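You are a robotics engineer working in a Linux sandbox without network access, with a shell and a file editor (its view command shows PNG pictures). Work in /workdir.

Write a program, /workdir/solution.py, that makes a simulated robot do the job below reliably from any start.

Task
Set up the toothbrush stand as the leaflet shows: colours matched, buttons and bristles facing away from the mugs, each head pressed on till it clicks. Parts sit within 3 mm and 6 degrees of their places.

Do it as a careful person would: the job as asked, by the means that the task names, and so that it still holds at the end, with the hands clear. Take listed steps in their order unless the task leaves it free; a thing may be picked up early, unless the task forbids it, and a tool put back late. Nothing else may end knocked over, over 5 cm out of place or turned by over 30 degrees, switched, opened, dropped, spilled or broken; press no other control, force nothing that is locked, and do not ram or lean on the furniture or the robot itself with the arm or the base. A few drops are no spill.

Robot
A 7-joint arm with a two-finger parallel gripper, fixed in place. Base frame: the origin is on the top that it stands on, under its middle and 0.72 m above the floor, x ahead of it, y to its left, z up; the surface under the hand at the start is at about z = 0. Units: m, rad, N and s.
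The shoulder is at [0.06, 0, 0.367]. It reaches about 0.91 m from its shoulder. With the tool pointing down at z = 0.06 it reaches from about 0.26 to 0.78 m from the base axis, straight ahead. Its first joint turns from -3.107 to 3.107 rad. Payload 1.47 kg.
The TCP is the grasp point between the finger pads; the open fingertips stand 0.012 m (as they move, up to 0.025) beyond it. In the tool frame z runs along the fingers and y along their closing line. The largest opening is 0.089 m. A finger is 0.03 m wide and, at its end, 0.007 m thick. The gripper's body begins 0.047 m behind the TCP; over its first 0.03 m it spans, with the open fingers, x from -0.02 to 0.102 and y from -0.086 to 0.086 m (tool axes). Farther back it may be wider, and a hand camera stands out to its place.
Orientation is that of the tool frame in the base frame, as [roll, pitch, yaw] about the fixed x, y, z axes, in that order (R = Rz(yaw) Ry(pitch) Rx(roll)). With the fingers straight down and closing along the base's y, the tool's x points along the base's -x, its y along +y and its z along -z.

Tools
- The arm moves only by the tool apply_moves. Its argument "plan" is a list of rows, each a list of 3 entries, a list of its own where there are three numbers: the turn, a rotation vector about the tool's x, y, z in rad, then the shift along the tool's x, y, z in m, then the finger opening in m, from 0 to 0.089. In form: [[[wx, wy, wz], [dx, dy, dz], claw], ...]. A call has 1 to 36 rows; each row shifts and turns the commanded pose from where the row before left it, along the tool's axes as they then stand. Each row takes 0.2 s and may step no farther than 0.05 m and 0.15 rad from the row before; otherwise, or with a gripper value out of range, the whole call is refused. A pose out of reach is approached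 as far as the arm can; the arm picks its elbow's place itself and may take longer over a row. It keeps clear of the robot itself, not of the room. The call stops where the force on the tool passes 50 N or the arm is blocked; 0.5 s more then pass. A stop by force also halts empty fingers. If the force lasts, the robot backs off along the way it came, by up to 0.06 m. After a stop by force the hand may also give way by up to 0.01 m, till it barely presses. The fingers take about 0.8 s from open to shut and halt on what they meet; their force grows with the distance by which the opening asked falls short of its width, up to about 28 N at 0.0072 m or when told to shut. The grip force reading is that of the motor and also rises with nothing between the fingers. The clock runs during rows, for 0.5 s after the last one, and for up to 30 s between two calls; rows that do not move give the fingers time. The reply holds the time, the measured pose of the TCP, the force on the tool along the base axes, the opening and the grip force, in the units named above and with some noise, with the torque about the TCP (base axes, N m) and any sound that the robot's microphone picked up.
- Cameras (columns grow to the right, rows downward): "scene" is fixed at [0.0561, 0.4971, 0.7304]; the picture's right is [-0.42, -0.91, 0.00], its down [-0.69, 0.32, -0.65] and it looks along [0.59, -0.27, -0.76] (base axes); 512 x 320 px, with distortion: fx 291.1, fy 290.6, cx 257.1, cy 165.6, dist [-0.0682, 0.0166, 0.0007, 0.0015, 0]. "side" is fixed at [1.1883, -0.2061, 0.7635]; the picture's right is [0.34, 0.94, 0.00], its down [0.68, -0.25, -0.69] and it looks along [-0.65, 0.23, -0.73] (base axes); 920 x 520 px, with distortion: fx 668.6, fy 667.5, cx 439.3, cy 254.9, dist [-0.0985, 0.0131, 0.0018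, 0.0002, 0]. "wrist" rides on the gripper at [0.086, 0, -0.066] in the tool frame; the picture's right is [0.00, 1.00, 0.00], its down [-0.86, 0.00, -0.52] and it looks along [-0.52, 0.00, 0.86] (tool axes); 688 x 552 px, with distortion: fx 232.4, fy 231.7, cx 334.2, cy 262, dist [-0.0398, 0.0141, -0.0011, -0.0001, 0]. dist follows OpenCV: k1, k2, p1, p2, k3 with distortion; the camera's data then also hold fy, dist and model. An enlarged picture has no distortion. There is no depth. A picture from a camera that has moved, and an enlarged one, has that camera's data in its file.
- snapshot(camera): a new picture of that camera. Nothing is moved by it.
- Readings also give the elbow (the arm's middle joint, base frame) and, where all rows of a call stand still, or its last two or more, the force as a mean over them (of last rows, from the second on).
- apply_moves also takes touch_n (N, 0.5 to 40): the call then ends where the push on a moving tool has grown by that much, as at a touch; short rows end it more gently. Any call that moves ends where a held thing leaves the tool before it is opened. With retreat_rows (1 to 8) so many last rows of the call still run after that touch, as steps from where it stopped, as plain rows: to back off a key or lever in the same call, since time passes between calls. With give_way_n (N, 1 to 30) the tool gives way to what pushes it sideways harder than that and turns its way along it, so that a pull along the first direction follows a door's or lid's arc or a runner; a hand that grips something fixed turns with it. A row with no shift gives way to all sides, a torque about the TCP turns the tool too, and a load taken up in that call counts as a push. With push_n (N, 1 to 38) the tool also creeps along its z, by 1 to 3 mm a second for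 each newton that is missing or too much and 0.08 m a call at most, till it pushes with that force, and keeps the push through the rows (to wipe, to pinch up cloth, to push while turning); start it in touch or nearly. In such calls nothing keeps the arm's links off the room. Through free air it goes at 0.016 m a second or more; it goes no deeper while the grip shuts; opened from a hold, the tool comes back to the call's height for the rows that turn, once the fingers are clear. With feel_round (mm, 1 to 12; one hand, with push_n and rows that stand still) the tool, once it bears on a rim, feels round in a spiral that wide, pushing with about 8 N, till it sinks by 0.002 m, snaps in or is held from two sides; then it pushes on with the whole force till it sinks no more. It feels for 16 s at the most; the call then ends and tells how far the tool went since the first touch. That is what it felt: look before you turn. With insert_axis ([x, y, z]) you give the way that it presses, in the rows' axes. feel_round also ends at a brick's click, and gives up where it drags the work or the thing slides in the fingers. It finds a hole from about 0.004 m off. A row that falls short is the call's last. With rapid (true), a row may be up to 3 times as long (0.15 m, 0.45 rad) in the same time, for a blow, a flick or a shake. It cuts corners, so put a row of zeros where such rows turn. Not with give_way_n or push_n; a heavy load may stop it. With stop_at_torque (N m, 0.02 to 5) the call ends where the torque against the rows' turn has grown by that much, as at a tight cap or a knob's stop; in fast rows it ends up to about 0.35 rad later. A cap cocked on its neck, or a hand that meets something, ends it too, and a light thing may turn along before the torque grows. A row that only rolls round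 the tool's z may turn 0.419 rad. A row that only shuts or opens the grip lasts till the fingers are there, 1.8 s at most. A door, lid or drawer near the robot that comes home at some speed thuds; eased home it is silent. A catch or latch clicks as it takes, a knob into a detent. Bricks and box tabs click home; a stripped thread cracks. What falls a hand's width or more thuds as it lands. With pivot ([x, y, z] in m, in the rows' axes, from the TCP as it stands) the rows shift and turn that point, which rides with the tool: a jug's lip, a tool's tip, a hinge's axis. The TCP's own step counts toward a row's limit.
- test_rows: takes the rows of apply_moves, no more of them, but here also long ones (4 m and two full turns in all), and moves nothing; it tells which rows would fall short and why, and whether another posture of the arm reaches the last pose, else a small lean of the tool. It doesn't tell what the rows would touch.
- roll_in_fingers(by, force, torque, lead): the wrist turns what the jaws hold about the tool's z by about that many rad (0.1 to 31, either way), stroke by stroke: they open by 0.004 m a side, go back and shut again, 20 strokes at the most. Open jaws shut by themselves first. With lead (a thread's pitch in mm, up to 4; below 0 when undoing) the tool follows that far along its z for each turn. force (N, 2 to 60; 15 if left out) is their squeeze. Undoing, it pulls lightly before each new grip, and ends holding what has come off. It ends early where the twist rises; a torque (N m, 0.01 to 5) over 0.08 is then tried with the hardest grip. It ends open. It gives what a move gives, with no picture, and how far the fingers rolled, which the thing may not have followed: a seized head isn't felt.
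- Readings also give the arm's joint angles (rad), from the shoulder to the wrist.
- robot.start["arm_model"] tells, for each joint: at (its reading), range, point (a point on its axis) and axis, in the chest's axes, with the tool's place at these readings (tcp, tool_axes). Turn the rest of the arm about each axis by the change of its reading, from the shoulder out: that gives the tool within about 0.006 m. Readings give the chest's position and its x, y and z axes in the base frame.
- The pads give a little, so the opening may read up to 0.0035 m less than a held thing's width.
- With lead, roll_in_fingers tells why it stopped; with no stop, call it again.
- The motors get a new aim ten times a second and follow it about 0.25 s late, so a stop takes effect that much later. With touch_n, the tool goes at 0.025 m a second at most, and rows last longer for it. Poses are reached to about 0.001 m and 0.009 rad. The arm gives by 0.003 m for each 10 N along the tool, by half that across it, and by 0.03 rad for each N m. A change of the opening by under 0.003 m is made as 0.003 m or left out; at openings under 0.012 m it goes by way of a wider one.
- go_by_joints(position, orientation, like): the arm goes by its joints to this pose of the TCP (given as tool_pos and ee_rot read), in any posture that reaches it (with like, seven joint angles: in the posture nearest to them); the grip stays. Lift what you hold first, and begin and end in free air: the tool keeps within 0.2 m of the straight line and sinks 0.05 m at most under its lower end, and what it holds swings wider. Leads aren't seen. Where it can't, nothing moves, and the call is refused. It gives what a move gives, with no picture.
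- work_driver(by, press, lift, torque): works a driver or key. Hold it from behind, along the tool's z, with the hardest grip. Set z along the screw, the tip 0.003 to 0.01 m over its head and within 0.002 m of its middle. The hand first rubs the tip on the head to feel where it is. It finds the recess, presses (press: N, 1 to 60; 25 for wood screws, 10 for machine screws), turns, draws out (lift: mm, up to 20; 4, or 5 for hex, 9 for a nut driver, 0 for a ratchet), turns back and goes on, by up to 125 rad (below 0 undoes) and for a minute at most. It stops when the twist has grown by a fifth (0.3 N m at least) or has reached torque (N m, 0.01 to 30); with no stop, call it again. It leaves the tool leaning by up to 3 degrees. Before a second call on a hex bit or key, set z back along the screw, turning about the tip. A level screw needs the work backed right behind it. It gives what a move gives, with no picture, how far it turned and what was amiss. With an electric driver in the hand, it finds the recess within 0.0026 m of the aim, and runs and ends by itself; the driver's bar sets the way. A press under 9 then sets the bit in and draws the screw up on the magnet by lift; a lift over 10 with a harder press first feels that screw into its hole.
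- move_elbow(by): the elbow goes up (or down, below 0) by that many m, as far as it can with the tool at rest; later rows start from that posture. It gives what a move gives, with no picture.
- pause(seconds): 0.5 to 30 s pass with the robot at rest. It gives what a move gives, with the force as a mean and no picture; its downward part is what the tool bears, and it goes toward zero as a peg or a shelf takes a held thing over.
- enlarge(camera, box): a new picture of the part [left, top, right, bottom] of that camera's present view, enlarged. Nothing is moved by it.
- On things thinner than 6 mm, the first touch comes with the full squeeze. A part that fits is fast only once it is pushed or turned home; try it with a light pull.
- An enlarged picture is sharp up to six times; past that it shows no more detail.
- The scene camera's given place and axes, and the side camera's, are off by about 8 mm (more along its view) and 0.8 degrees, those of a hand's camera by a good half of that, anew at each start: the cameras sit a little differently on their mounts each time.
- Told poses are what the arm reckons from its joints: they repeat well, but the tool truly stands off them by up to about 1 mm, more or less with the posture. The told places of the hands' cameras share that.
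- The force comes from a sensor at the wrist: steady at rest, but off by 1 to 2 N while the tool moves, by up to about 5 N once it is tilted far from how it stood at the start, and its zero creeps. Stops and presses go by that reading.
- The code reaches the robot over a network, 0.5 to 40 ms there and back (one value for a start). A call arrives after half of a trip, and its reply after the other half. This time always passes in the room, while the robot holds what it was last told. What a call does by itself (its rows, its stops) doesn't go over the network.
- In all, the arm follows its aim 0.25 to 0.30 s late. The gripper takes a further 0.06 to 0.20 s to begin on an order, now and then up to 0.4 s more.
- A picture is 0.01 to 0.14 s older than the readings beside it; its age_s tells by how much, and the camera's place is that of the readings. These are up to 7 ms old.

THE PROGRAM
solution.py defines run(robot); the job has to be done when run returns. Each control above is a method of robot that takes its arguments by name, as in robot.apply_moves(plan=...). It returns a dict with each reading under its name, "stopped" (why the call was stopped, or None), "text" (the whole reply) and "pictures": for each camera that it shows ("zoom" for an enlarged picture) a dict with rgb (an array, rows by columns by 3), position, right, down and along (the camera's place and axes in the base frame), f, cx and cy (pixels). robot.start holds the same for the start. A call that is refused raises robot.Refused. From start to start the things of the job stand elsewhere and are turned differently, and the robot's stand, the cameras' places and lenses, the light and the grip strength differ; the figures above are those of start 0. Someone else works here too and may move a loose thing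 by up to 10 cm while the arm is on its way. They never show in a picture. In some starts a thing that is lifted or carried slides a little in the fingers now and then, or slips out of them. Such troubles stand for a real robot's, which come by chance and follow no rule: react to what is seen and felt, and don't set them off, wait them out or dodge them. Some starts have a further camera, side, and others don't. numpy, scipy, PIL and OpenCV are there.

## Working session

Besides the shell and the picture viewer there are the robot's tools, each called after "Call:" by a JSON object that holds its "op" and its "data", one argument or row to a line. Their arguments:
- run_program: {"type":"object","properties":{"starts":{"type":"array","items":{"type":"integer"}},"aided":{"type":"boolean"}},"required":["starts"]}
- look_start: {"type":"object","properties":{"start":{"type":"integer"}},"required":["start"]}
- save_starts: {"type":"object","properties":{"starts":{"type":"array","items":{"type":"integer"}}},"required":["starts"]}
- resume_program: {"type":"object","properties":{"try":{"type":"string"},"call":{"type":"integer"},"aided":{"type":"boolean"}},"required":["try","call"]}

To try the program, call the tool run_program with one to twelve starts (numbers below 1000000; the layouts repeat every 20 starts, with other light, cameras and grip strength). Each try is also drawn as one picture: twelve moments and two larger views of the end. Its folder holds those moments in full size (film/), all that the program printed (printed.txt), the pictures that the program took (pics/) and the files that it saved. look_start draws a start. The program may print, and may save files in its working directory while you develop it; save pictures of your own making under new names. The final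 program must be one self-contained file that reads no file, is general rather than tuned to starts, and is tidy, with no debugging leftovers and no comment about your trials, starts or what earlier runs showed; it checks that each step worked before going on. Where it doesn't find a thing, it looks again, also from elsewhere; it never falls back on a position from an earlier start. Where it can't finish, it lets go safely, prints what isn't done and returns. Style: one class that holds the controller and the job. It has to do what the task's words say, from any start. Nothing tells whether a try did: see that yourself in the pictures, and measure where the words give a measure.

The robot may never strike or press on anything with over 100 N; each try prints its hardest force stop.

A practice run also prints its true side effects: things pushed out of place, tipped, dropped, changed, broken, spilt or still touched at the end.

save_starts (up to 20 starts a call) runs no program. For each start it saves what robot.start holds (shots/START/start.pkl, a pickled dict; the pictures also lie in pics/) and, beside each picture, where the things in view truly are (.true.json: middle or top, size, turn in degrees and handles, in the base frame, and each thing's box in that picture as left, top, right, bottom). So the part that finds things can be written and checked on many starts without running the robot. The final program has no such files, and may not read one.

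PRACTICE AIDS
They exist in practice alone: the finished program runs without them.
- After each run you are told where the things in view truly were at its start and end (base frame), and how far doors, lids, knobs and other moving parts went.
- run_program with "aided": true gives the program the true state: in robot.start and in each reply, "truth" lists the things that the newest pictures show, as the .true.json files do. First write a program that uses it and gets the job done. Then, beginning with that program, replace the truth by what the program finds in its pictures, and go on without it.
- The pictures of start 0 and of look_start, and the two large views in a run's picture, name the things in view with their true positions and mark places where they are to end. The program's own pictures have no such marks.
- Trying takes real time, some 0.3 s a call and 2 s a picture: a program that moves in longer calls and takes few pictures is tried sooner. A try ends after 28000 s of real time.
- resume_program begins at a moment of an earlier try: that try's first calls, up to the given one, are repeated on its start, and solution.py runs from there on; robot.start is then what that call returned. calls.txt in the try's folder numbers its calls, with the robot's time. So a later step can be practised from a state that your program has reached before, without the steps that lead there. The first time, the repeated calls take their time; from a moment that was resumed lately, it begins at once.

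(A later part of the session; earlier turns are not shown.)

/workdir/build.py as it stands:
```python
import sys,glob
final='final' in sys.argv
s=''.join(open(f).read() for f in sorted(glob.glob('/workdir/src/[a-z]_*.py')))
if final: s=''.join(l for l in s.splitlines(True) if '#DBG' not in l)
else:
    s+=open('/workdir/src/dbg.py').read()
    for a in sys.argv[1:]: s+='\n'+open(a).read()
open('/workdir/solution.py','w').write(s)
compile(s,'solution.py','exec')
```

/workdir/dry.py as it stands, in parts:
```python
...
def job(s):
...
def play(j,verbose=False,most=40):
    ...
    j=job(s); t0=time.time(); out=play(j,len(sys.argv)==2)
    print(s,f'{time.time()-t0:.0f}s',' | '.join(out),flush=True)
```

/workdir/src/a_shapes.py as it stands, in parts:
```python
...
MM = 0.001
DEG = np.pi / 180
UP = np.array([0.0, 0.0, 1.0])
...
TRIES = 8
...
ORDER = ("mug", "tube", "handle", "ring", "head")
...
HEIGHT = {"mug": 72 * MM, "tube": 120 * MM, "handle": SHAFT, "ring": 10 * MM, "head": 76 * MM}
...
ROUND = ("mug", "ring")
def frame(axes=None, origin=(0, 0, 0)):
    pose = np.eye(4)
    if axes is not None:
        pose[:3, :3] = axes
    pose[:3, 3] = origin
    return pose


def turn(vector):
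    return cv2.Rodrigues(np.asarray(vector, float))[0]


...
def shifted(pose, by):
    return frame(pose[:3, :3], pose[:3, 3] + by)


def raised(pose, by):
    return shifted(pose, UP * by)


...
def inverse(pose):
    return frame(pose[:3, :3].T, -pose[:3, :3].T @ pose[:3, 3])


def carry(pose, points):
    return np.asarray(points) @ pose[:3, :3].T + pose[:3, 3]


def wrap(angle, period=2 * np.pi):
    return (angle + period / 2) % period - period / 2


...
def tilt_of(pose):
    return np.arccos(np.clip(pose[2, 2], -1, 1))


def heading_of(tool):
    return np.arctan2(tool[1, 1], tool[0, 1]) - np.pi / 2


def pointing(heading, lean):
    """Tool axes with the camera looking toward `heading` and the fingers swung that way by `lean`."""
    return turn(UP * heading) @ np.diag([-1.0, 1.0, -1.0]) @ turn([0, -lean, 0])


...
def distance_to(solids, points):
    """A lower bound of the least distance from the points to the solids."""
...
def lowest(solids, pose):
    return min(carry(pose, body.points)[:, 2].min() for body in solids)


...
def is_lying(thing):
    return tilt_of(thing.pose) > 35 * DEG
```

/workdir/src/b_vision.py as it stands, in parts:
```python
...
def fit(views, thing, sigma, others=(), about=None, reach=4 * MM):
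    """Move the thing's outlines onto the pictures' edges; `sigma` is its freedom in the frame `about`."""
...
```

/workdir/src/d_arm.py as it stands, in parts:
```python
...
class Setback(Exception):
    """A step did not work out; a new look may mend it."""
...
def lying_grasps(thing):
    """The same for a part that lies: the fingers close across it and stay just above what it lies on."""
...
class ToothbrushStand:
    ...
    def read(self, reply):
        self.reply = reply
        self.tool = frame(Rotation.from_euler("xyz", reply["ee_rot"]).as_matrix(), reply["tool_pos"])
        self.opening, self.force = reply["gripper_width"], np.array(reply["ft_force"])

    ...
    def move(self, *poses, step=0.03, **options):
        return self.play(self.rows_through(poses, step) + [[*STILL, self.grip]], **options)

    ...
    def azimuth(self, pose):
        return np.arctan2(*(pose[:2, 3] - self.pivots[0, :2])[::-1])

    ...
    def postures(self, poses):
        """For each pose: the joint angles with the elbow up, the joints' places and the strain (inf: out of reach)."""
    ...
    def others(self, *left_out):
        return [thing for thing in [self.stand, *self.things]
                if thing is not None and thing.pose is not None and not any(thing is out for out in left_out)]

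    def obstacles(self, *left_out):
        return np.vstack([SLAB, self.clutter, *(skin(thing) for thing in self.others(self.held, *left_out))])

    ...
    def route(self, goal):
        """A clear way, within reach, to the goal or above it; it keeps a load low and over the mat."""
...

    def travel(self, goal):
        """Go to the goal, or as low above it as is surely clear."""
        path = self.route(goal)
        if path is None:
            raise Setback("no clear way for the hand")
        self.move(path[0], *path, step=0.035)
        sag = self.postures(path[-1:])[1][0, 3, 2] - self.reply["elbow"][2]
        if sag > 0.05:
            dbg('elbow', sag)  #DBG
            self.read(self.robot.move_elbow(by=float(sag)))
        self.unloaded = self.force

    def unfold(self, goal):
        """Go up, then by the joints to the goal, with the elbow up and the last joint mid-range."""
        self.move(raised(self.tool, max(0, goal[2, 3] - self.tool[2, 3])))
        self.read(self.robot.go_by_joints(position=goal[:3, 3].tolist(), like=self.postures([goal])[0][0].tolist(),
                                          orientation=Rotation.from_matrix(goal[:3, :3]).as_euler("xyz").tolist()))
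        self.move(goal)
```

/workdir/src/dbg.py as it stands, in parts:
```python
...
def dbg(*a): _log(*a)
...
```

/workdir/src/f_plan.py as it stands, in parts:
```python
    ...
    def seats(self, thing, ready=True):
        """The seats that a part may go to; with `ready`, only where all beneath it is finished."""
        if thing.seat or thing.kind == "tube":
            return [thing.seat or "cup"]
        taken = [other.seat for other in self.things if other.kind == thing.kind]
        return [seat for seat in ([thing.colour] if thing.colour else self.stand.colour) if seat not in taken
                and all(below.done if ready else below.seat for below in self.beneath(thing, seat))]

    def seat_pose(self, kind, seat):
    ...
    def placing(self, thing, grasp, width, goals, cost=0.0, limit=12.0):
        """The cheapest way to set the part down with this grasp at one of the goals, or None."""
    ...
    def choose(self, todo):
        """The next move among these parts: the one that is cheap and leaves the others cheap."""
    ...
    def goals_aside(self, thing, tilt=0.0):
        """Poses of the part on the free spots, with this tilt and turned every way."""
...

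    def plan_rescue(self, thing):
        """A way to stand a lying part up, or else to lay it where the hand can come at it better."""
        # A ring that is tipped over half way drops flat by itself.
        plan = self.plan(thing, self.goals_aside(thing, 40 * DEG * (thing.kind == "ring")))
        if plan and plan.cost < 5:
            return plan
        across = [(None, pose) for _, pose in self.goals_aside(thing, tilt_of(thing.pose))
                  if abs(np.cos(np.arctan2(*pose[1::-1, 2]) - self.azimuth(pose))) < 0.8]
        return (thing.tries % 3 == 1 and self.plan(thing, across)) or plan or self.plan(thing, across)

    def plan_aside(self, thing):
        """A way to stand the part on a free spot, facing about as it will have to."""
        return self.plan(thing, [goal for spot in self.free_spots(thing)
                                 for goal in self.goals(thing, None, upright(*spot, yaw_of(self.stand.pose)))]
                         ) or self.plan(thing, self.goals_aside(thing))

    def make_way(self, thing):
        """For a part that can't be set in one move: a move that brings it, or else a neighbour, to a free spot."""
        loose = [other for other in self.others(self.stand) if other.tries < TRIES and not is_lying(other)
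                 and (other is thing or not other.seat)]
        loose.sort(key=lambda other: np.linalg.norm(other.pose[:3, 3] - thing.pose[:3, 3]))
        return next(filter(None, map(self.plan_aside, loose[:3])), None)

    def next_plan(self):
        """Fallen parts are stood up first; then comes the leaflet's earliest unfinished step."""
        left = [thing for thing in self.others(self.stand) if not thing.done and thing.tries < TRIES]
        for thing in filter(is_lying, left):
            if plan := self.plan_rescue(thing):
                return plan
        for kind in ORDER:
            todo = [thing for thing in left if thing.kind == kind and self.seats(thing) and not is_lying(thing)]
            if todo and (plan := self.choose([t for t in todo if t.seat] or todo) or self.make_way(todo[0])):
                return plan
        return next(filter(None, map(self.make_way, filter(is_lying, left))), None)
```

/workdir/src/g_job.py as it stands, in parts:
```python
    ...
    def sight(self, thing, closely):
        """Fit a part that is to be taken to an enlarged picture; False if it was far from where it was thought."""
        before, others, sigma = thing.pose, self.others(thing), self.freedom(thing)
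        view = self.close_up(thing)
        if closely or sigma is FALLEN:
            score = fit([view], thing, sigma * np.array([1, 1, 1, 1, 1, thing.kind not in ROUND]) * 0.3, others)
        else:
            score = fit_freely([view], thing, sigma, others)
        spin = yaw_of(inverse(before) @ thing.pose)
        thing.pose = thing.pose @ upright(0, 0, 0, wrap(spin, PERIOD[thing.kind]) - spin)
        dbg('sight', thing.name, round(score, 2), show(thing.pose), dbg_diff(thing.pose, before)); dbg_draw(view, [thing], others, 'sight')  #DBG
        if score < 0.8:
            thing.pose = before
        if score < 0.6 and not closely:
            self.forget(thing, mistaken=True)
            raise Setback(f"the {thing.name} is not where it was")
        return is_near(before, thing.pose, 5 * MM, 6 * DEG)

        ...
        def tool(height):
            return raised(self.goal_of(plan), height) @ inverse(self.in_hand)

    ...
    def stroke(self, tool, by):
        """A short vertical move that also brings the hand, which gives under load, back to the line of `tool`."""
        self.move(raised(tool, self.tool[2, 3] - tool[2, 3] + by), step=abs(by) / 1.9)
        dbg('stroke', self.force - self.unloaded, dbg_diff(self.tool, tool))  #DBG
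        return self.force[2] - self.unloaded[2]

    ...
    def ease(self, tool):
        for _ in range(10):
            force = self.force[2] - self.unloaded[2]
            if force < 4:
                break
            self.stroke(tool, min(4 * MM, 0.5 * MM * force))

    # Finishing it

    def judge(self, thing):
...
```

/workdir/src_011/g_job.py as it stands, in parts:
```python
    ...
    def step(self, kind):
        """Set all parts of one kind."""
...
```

```bash
cd /workdir && python3 - <<'E'
p='src/g_job.py'; s=open(p).read()
s=s.replace("""            score = fit([view], thing, sigma * np.array([1, 1, 1, 1, 1, thing.kind not in ROUND]) * 0.3, others)
""","""            score = fit([view], thing, 0.3 * sigma * [1, 1, 1, 1, 1, thing.kind in ("tube", "handle")], others)
""")
s=s.replace("""        self.move(raised(tool, self.tool[2, 3] - tool[2, 3] + by), step=abs(by) / 1.9)
""","""        self.move(raised(tool, self.tool[2, 3] - tool[2, 3] + by), step=2 * MM, touch_n=20)
""")
s=s.replace("""            self.stroke(tool, min(4 * MM, 0.5 * MM * force))

""","""            self.stroke(tool, min(4 * MM, 0.5 * MM * force))
        self.stroke(tool, 0)

""")
open(p,'w').write(s)
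E
cat > t22.py <<'E'
# rescue plans for lying parts
from dry import *
import sys
rng=np.random.default_rng(int(sys.argv[1]))
for trial in range(int(sys.argv[2])):
    s=int(rng.integers(20)); j=job(s); kind=ORDER[trial%5]
    for t in j.things:
        if ORDER.index(t.kind)<ORDER.index(kind):
            t.seat=j.seats(t)[0]; t.pose=j.seat_pose(t.kind,t.seat); t.done=True
    t=[x for x in j.things if x.kind==kind][0]
    for _ in range(200):
        spot=j.floor[rng.integers(len(j.floor))]; yaw=rng.uniform(0,6.28)
        ax=turn(UP*yaw)@turn([np.pi/2+{'mug':0.055,'head':0.03}.get(kind,0),0,0])@turn(UP*(rng.uniform(0,6.28) if kind!='tube' else 0))
        rest=frame(ax,-ax@UP*HEIGHT[kind]/2); rest=raised(rest,-lowest(t.shape,rest)); pose=shifted(rest,spot)
        if distance_to(t.shape,carry(inverse(pose),j.obstacles(t)))>0.004: break
    t.pose=pose
    for x in j.things:
        if x is not t and not x.done: x.tries=0
    t0=time.time(); out=play(j,True,most=4)
    print(s,kind,'at r %.2f'%np.hypot(*spot[:2]),'axis-az %.0f'%(wrap(np.arctan2(*pose[1::-1,2])-j.azimuth(pose))/DEG),f'{time.time()-t0:.0f}s',' | '.join(o for o in out if 'LEFT' not in o)[:330],flush=True)
E
export OMP_NUM_THREADS=1 OPENBLAS_NUM_THREADS=1; (python3 t22.py 1 15 > d1.txt 2>&1 &  python3 t22.py 2 15 > d2.txt 2>&1; wait); cat d1.txt d2.txt
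```

```text
9 mug at r 0.72 axis-az -15 4s mub ASIDE c1.3 l-1.5 h305 LYING pick lean 0.1 put lean 0.1 tilt 93 top0.07 | mub ASIDE c1.0 l-1.4 h305 LYING pick lean 0.2 put lean 0.2 tilt 93 top0.00 | mub ASIDE c1.0 l-1.4 h305 LYING pick lean 0.2 put lean 0.2 tilt 93 top0.00 | mub ASIDE c1.0 l-1.4 h305 LYING pick lean 0.2 put lean 0.2 tilt 93 top0.00
18 tube at r 0.43 axis-az -158 3s tu- ASIDE c1.5 l1.5 h270 LYING pick lean 0.1 put lean 0.1 tilt 90 top0.00 | tu- ASIDE c2.1 l-1.1 h90 LYING pick lean 0.5 put lean -1.1 tilt 0 top0.06 | tuc c0.9 l-0.1 h0 top0.04 | hay c0.1 l0.1 h80 top0.00
19 handle at r 0.52 axis-az -169 5s hab ASIDE c1.3 l1.6 h57 LYING pick lean 0.0 put lean 0.0 tilt 90 top0.00 | hab ASIDE c1.1 l1.1 h57 LYING pick lean -0.5 put lean 1.1 tilt 0 top0.00 | hab c0.0 l-0.0 h90 top0.00 | hay c0.1 l0.1 h100 top0.00
12 ring at r 0.68 axis-az -144 7s rib ASIDE c1.8 l1.5 h87 LYING pick lean 0.1 put lean 0.1 tilt 90 top0.03 | rib ASIDE c1.2 l1.6 h87 LYING pick lean 0.0 put lean 0.0 tilt 90 top0.03 | rib ASIDE c1.2 l1.6 h87 LYING pick lean 0.0 put lean 0.0 tilt 90 top0.03 | rib ASIDE c1.2 l1.6 h87 LYING pick lean 0.0 put lean 0.0 tilt 90 top0.03
5 head at r 0.57 axis-az -166 17s he- ASIDE c1.3 l1.5 h217 LYING pick lean -0.1 put lean -0.1 tilt 92 top0.01 | he- ASIDE c2.1 l-0.9 h37 LYING pick lean 0.7 put lean -0.9 tilt 0 top0.01 | heg c0.1 l-0.0 h60 8s top0.00 | hey c0.2 l-0.1 h60 top0.00
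10 mug at r 0.48 axis-az 6 6s mub ASIDE c1.2 l-0.9 h161 LYING pick lean 0.7 put lean -0.9 tilt 0 top0.01 | muy c0.1 l0.1 h75 top0.01 | mub c0.0 l-0.0 h345 top0.01 | mup c0.1 l-0.0 h0 top0.06
7 tube at r 0.71 axis-az -171 3s tu- ASIDE c0.9 l1.3 h270 LYING pick lean -0.3 put lean -0.3 tilt 90 top0.00 | tu- ASIDE c0.9 l-1.0 h90 LYING pick lean 0.6 put lean -1.0 tilt 0 top0.01 | tuc c0.3 l-0.0 h180 top0.06 | hag c0.1 l0.1 h80 top0.00
12 handle at r 0.57 axis-az -14 4s hab ASIDE c1.0 l-1.0 h13 LYING pick lean 0.6 put lean -1.0 tilt 0 top0.00 | hab c0.1 l-0.0 h90 top0.00 | hag c0.0 l-0.0 h80 top0.00 | hay c0.2 l0.1 h120 top0.00
16 ring at r 0.68 axis-az -147 10s rig c0.0 l-0.0 h300 top0.00 | riy c0.1 l-0.0 h300 top0.00 | rip c1.6 l-0.2 h195 top0.00 | heg c1.3 l-0.1 h60 top0.00
12 head at r 0.73 axis-az 97 14s he- ASIDE c3.5 l-1.0 h128 LYING pick lean 0.6 put lean -1.0 tilt 0 top0.03 | hey c1.2 l-0.1 h60 top0.00 | heg c0.1 l-0.0 h120 top0.00 | heb c1.8 l-0.4 h30 top0.00
3 mug at r 0.58 axis-az 172 7s mub ASIDE c2.0 l1.5 h261 LYING pick lean -0.1 put lean -0.1 tilt 93 top0.00 | mub ASIDE c2.9 l-1.1 h81 LYING pick lean 0.5 put lean -1.1 tilt 0 top0.12 | mub c0.0 l-0.0 h300 !ROUTE1 top0.01 | mup c0.0 l-0.0 h300 top0.06
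8 tube at r 0.51 axis-az -144 5s tu- ASIDE c1.3 l1.6 h270 LYING pick lean 0.0 put lean 0.0 tilt 90 top0.00 | tu- ASIDE c1.9 l-1.1 h90 LYING pick lean 0.5 put lean -1.1 tilt 0 top0.01 | tuc c0.3 l-0.0 h180 top0.05 | hap c0.4 l0.3 h90 top0.11
13 handle at r 0.74 axis-az -114 3s hab ASIDE c0.7 l-1.0 h212 LYING pick lean 0.6 put lean -1.0 tilt 0 top0.02 | hag c0.1 l0.1 h80 top0.00 | hay c0.3 l0.2 h110 top0.00 | hap c0.9 l0.4 h70 top0.00
16 ring at r 0.51 axis-az 165 15s rib ASIDE c1.4 l1.6 h194 LYING pick lean 0.0 put lean 0.0 tilt 90 top0.00 | rib ASIDE c2.1 l-0.9 h14 9s LYING pick lean 0.7 put lean -0.2 tilt 40 top0.00 | rig c0.0 l-0.0 h300 top0.00 | rib c0.1 l-0.0 h300 top0.00
4 head at r 0.69 axis-az -60 15s he- ASIDE c3.0 l-1.1 h153 LYING pick lean 0.5 put lean -1.1 tilt 0 top0.02 | hey c0.4 l-0.1 h60 top0.00 | heg c0.1 l-0.0 h120 top0.00 | heb c0.7 l-0.3 h60 top0.00
16 mug at r 0.65 axis-az -109 6s mub ASIDE c2.3 l1.2 h24 LYING pick lean 0.3 put lean 0.3 tilt 93 top0.02 | mub ASIDE c1.1 l-1.4 h204 LYING pick lean 0.2 put lean 0.2 tilt 93 top0.01 | mub ASIDE c1.0 l0.9 h24 LYING pick lean -0.7 put lean 0.9 tilt 0 top0.01 | mub c0.0 l-0.0 h345 top0.01
7 tube at r 0.71 axis-az 45 4s tu- ASIDE c1.3 l1.3 h270 LYING pick lean -0.3 put lean -0.3 tilt 90 top0.00 | tu- ASIDE c1.0 l-1.1 h90 LYING pick lean 0.5 put lean -1.1 tilt 0 top0.01 | tuc c0.3 l-0.0 h180 top0.06 | hag c0.1 l0.1 h80 top0.00
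15 handle at r 0.77 axis-az 111 4s hab ASIDE c1.2 l1.0 h20 LYING pick lean -0.6 put lean 1.0 tilt 0 top0.00 | hay c0.1 l0.1 h80 top0.00 | hag c0.3 l-0.0 h120 top0.00 | hab c0.1 l-0.0 h90 top0.00
18 ring at r 0.37 axis-az -173 16s riy c0.4 l0.2 h315 top0.00 | rig c0.4 l0.3 h105 top0.00 | rip c0.5 l0.2 h345 top0.00 | hey c2.0 l-0.2 h60 top-0.00
9 head at r 0.67 axis-az 154 8s hey c0.4 l-0.1 h60 top0.00 | heg c0.2 l-0.0 h120 top0.00 | he- ASIDE c1.5 l1.5 h124 LYING pick lean 0.0 put lean 0.0 tilt 92 top0.01 | he- ASIDE c0.8 l1.2 h124 LYING pick lean -0.4 put lean -0.4 tilt 92 top0.01
11 mug at r 0.54 axis-az -138 7s mub ASIDE c3.1 l-1.1 h168 LYING pick lean 0.5 put lean -1.1 tilt 0 top0.01 | mub c0.0 l-0.0 h345 top0.01 | muy c0.1 l0.1 h75 top0.01 | mup c0.0 l-0.0 h345 top0.06
1 tube at r 0.72 axis-az -74 4s tu- ASIDE c1.6 l-1.1 h90 LYING pick lean 0.5 put lean -1.1 tilt 0 top0.01 | tuc c0.3 l-0.0 h180 top0.05 | hag c0.1 l0.1 h80 top0.00 | hay c0.2 l0.1 h120 top0.00
1 handle at r 0.62 axis-az -102 6s hab ASIDE c7.0 l-0.7 h37 LYING pick lean -0.9 put lean -0.9 tilt 90 top0.01 | hab ASIDE c0.8 l1.1 h217 LYING pick lean -0.5 put lean 1.1 tilt 0 !ROUTE1 top0.00 | hay c0.1 l0.1 h100 top0.00 | hag c0.2 l0.1 h60 top0.00
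10 ring at r 0.56 axis-az 102 12s rib ASIDE c1.3 l-0.9 h341 LYING pick lean 0.7 put lean -0.2 tilt 40 top0.00 | rib c0.0 l-0.0 h210 top0.00 | riy c0.1 l-0.0 h45 top0.00 | rig c0.2 l0.2 h345 top0.00
4 head at r 0.54 axis-az -32 17s he- ASIDE c1.6 l-0.9 h123 LYING pick lean 0.7 put lean -0.9 tilt 0 top0.01 | hey c0.4 l-0.1 h60 9s top0.00 | heg c0.3 l-0.0 h120 top0.00 | heb c0.7 l-0.3 h60 top0.00
12 mug at r 0.44 axis-az 127 4s mup c0.0 l-0.0 h345 top0.00 | muy c0.1 l-0.1 h0 top0.01 | mug c0.7 l-0.3 h210 top0.06 | tuc c0.2 l-0.0 h180 top0.02
8 tube at r 0.46 axis-az 50 3s tu- ASIDE c1.3 l-1.0 h90 LYING pick lean 0.6 put lean -1.0 tilt 0 top0.01 | tuc c0.3 l-0.0 h0 top0.05 | hay c0.1 l0.1 h100 top0.00 | hag c0.2 l0.1 h60 top0.00
10 handle at r 0.60 axis-az 73 3s hab ASIDE c0.8 l-1.0 h219 LYING pick lean 0.6 put lean -1.0 tilt 0 top0.00 | hab c0.1 l-0.0 h90 top0.00 | hay c0.1 l0.1 h100 top0.00 | hap c0.7 l0.4 h100 top0.00
18 ring at r 0.60 axis-az -15 15s riy c0.4 l0.2 h315 top0.00 | rig c0.4 l0.3 h105 top0.00 | rip c0.5 l0.2 h345 top0.00 | hey c2.0 l-0.2 h60 top-0.00
18 head at r 0.74 axis-az 152 14s he- ASIDE c2.3 l1.5 h280 LYING pick lean -0.1 put lean -0.1 tilt 92 top0.07 | he- ASIDE c2.4 l-1.0 h100 LYING pick lean 0.6 put lean -1.0 tilt 0 top0.11 | hey c2.0 l-0.2 h60 top-0.00 | hep c4.5 l-0.6 h330 top0.00
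```

```bash
cd /workdir && python3 - <<'E'
p='src/f_plan.py'; s=open(p).read()
a=s.index("    def plan_rescue"); b=s.index("    def plan_aside")
s=s[:a]+'''    def plan_rescue(self, thing):
        """A way to stand a lying part up, or else to lay it where that is easier."""
        # A ring that is tipped over half way drops flat by itself.
        standing = self.goals_aside(thing, 40 * DEG * (thing.kind == "ring"))
        plan = self.plan(thing, standing)
        if plan and plan.cost < 5:
            return plan
        lying, handy = self.goals_aside(thing, tilt_of(thing.pose)), []
        for cost, grasp, width in lying_grasps(thing):
            if up := self.placing(thing, grasp, width, standing, cost):
                handy.append(self.placing(thing, grasp, width + 10 * MM, lying, up.cost, plan.cost - 2 if plan else 10))
        handy = sorted(filter(None, handy), key=lambda later: later.cost)
        return self.plan(thing, [(None, later.goal) for later in handy if later.cost < handy[0].cost + 1]) or plan

'''+s[b:]
a=s.index("    def next_plan")
s=s[:a]+'''    def next_plan(self):
        """Fallen parts are stood up first; then comes the leaflet's earliest unfinished step."""
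        left = [thing for thing in self.others(self.stand) if not thing.done and thing.tries < TRIES]
        for thing in filter(is_lying, left):
            if plan := self.plan_rescue(thing):
                return plan
        for kind in ORDER:
            todo = [thing for thing in left if thing.kind == kind and self.seats(thing)]
            ready = [thing for thing in todo if not is_lying(thing)]
            if todo and (plan := self.choose([t for t in ready if t.seat] or ready) or self.make_way(todo[0])):
                return plan
        return None

'''
open(p,'w').write(s)
E
export OMP_NUM_THREADS=1 OPENBLAS_NUM_THREADS=1; sed -i 's/most=4)/most=3)/; s/\[:330\]/[:260]/' t22.py; sed -i "s/ LYING pick lean / L pick /; s/ put lean / put /" dry.py; (python3 t22.py 1 15 > d1.txt 2>&1 &  python3 t22.py 2 15 > d2.txt 2>&1; wait); cat d1.txt d2.txt | sed 's/ top-\?0.0[0-9]//g'
```

```text
9 mug at r 0.72 axis-az -15 7s mub ASIDE c1.3 l-1.5 h305 L pick 0.1 put 0.1 tilt 93 | mub ASIDE c1.0 l-0.9 h305 L pick 0.7 put -0.9 tilt 0 | mub c0.0 l-0.0 h345
18 tube at r 0.43 axis-az -158 8s tu- ASIDE c1.9 l1.5 h270 L pick 0.1 put 0.1 tilt 90 | tu- ASIDE c0.8 l-1.0 h90 L pick 0.6 put -1.0 tilt 0 | tuc c0.7 l-0.0 h0
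19 handle at r 0.52 axis-az -169 10s hab ASIDE c1.3 l1.6 h57 L pick 0.0 put 0.0 tilt 90 | hab ASIDE c0.8 l1.1 h57 L pick -0.5 put 1.1 tilt 0 | hab c0.1 l-0.0 h90
12 ring at r 0.68 axis-az -144 13s rib ASIDE c3.3 l1.5 h87 9s L pick 0.1 put 0.1 tilt 90 | rib ASIDE c1.0 l0.8 h87 L pick -0.8 put 0.1 tilt 40 | rip c0.0 l-0.0 h345
5 head at r 0.57 axis-az -166 18s he- ASIDE c1.3 l1.5 h217 L pick -0.1 put -0.1 tilt 92 | he- ASIDE c1.3 l-0.9 h37 L pick 0.7 put -0.9 tilt 0 | heg c0.1 l-0.0 h60
10 mug at r 0.48 axis-az 6 4s mub ASIDE c1.2 l-0.9 h161 L pick 0.7 put -0.9 tilt 0 | muy c0.1 l0.1 h75 | mub c0.0 l-0.0 h345
7 tube at r 0.71 axis-az -171 6s tu- ASIDE c0.9 l1.3 h270 L pick -0.3 put -0.3 tilt 90 | tu- ASIDE c0.8 l-1.0 h90 L pick 0.6 put -1.0 tilt 0 | tuc c0.3 l-0.0 h180
12 handle at r 0.57 axis-az -14 3s hab ASIDE c1.0 l-1.0 h13 L pick 0.6 put -1.0 tilt 0 | hab c0.1 l-0.0 h90 | hag c0.0 l-0.0 h80
16 ring at r 0.68 axis-az -147 23s rig c0.0 l-0.0 h300 8s | riy c0.1 l-0.0 h300 | rip c1.6 l-0.2 h195
12 head at r 0.73 axis-az 97 11s he- ASIDE c3.5 l-1.0 h128 L pick 0.6 put -1.0 tilt 0 | hey c1.2 l-0.1 h60 | heg c0.1 l-0.0 h120
3 mug at r 0.58 axis-az 172 8s mub ASIDE c2.0 l1.5 h261 L pick -0.1 put -0.1 tilt 93 | mub ASIDE c1.0 l-1.0 h81 L pick 0.6 put -1.0 tilt 0 | mub c0.0 l-0.0 h300
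8 tube at r 0.51 axis-az -144 10s tu- ASIDE c1.4 l1.6 h270 8s L pick 0.0 put 0.0 tilt 90 | tu- ASIDE c1.2 l-1.0 h90 L pick 0.6 put -1.0 tilt 0 | tuc c0.3 l-0.0 h180
13 handle at r 0.74 axis-az -114 2s hab ASIDE c0.7 l-1.0 h212 L pick 0.6 put -1.0 tilt 0 | hag c0.1 l0.1 h80 | hay c0.3 l0.2 h110
16 ring at r 0.51 axis-az 165 17s rib ASIDE c2.6 l-1.5 h14 10s L pick 0.1 put 0.1 tilt 90 | rib ASIDE c1.2 l-0.9 h14 L pick 0.7 put -0.2 tilt 40 | rig c0.0 l-0.0 h300
4 head at r 0.69 axis-az -60 13s he- ASIDE c3.0 l-1.1 h153 L pick 0.5 put -1.1 tilt 0 | hey c0.4 l-0.1 h60 | heg c0.1 l-0.0 h120
16 mug at r 0.65 axis-az -109 7s mub ASIDE c2.3 l1.1 h24 L pick 0.4 put 0.4 tilt 93 | mub ASIDE c0.8 l-0.9 h204 L pick 0.7 put -0.9 tilt 0 | mub c0.0 l-0.0 h345
7 tube at r 0.71 axis-az 45 7s tu- ASIDE c1.3 l1.3 h270 L pick -0.3 put -0.3 tilt 90 | tu- ASIDE c0.8 l-1.0 h90 L pick 0.6 put -1.0 tilt 0 | tuc c0.3 l-0.0 h0
15 handle at r 0.77 axis-az 111 4s hab ASIDE c1.2 l1.0 h20 L pick -0.6 put 1.0 tilt 0 | hay c0.1 l0.1 h80 | hag c0.3 l-0.0 h120
18 ring at r 0.37 axis-az -173 33s riy c0.4 l0.2 h315 14s | rig c0.4 l0.3 h105 10s | rip c0.5 l0.2 h345 9s
9 head at r 0.67 axis-az 154 26s hey c0.4 l-0.1 h60 11s | heg c0.2 l-0.0 h120 8s | he- ASIDE c1.6 l1.5 h124 L pick 0.0 put 0.0 tilt 92
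11 mug at r 0.54 axis-az -138 6s mub ASIDE c3.1 l-1.1 h168 L pick 0.5 put -1.1 tilt 0 | mub c0.0 l-0.0 h345 | muy c0.1 l0.1 h75
1 tube at r 0.72 axis-az -74 2s tu- ASIDE c1.6 l-1.1 h90 L pick 0.5 put -1.1 tilt 0 | tuc c0.3 l-0.0 h180 | hag c0.1 l0.1 h80
1 handle at r 0.62 axis-az -102 11s hab ASIDE c7.0 l-0.7 h37 L pick -0.9 put -0.9 tilt 90 | hab ASIDE c0.8 l1.1 h217 L pick -0.5 put 1.1 tilt 0 !ROUTE1 | hay c0.1 l0.1 h100
10 ring at r 0.56 axis-az 102 10s rib ASIDE c1.3 l-0.9 h341 L pick 0.7 put -0.2 tilt 40 | rib c0.0 l-0.0 h210 | riy c0.1 l-0.0 h45
4 head at r 0.54 axis-az -32 14s he- ASIDE c1.6 l-0.9 h123 L pick 0.7 put -0.9 tilt 0 | hey c0.4 l-0.1 h60 8s | heg c0.3 l-0.0 h120
12 mug at r 0.44 axis-az 127 13s mup c0.0 l-0.0 h345 | muy c0.1 l-0.1 h0 | mug c0.7 l-0.3 h210
8 tube at r 0.46 axis-az 50 2s tu- ASIDE c1.3 l-1.0 h90 L pick 0.6 put -1.0 tilt 0 | tuc c0.3 l-0.0 h0 | hay c0.1 l0.1 h100
10 handle at r 0.60 axis-az 73 2s hab ASIDE c0.8 l-1.0 h219 L pick 0.6 put -1.0 tilt 0 | hab c0.1 l-0.0 h90 | hay c0.1 l0.1 h100
18 ring at r 0.60 axis-az -15 29s riy c0.4 l0.2 h315 12s | rig c0.4 l0.3 h105 9s | rip c0.5 l0.2 h345
18 head at r 0.74 axis-az 152 17s he- ASIDE c2.3 l1.5 h280 L pick -0.1 put -0.1 tilt 92 | he- ASIDE c1.3 l-0.9 h100 L pick 0.7 put -0.9 tilt 0 | hey c2.0 l-0.2 h60
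```

```bash
cd /workdir && python3 - <<'E'
p='src/d_arm.py'; s=open(p).read()
a=s.index("    def travel"); b=s.index("    def unfold")
s=s[:a]+'''    def travel(self, goal):
        """Go to the goal, or as low above it as is surely clear; if need be, with the fingers straight down first."""
        path = self.route(goal)
        if path is None:
            dbg('detour')  #DBG
            halfway = self.pivots[0] * [1, 1, 0] + turn(UP * self.azimuth(goal)) @ [0.45, 0, 0.3]
            self.follow(self.route(frame(pointing(heading_of(goal), 0), halfway)))
            path = self.route(goal)
        self.follow(path)

    def follow(self, path):
        if path is None:
            raise Setback("no clear way for the hand")
        self.move(path[0], *path, step=0.035)
        sag = self.postures(path[-1:])[1][0, 3, 2] - self.reply["elbow"][2]
        if sag > 0.05:
            dbg('elbow', sag)  #DBG
            self.read(self.robot.move_elbow(by=float(sag)))
        self.unloaded = self.force

'''+s[b:]
open(p,'w').write(s)
E
python3 build.py
```

```text
(no output)
```

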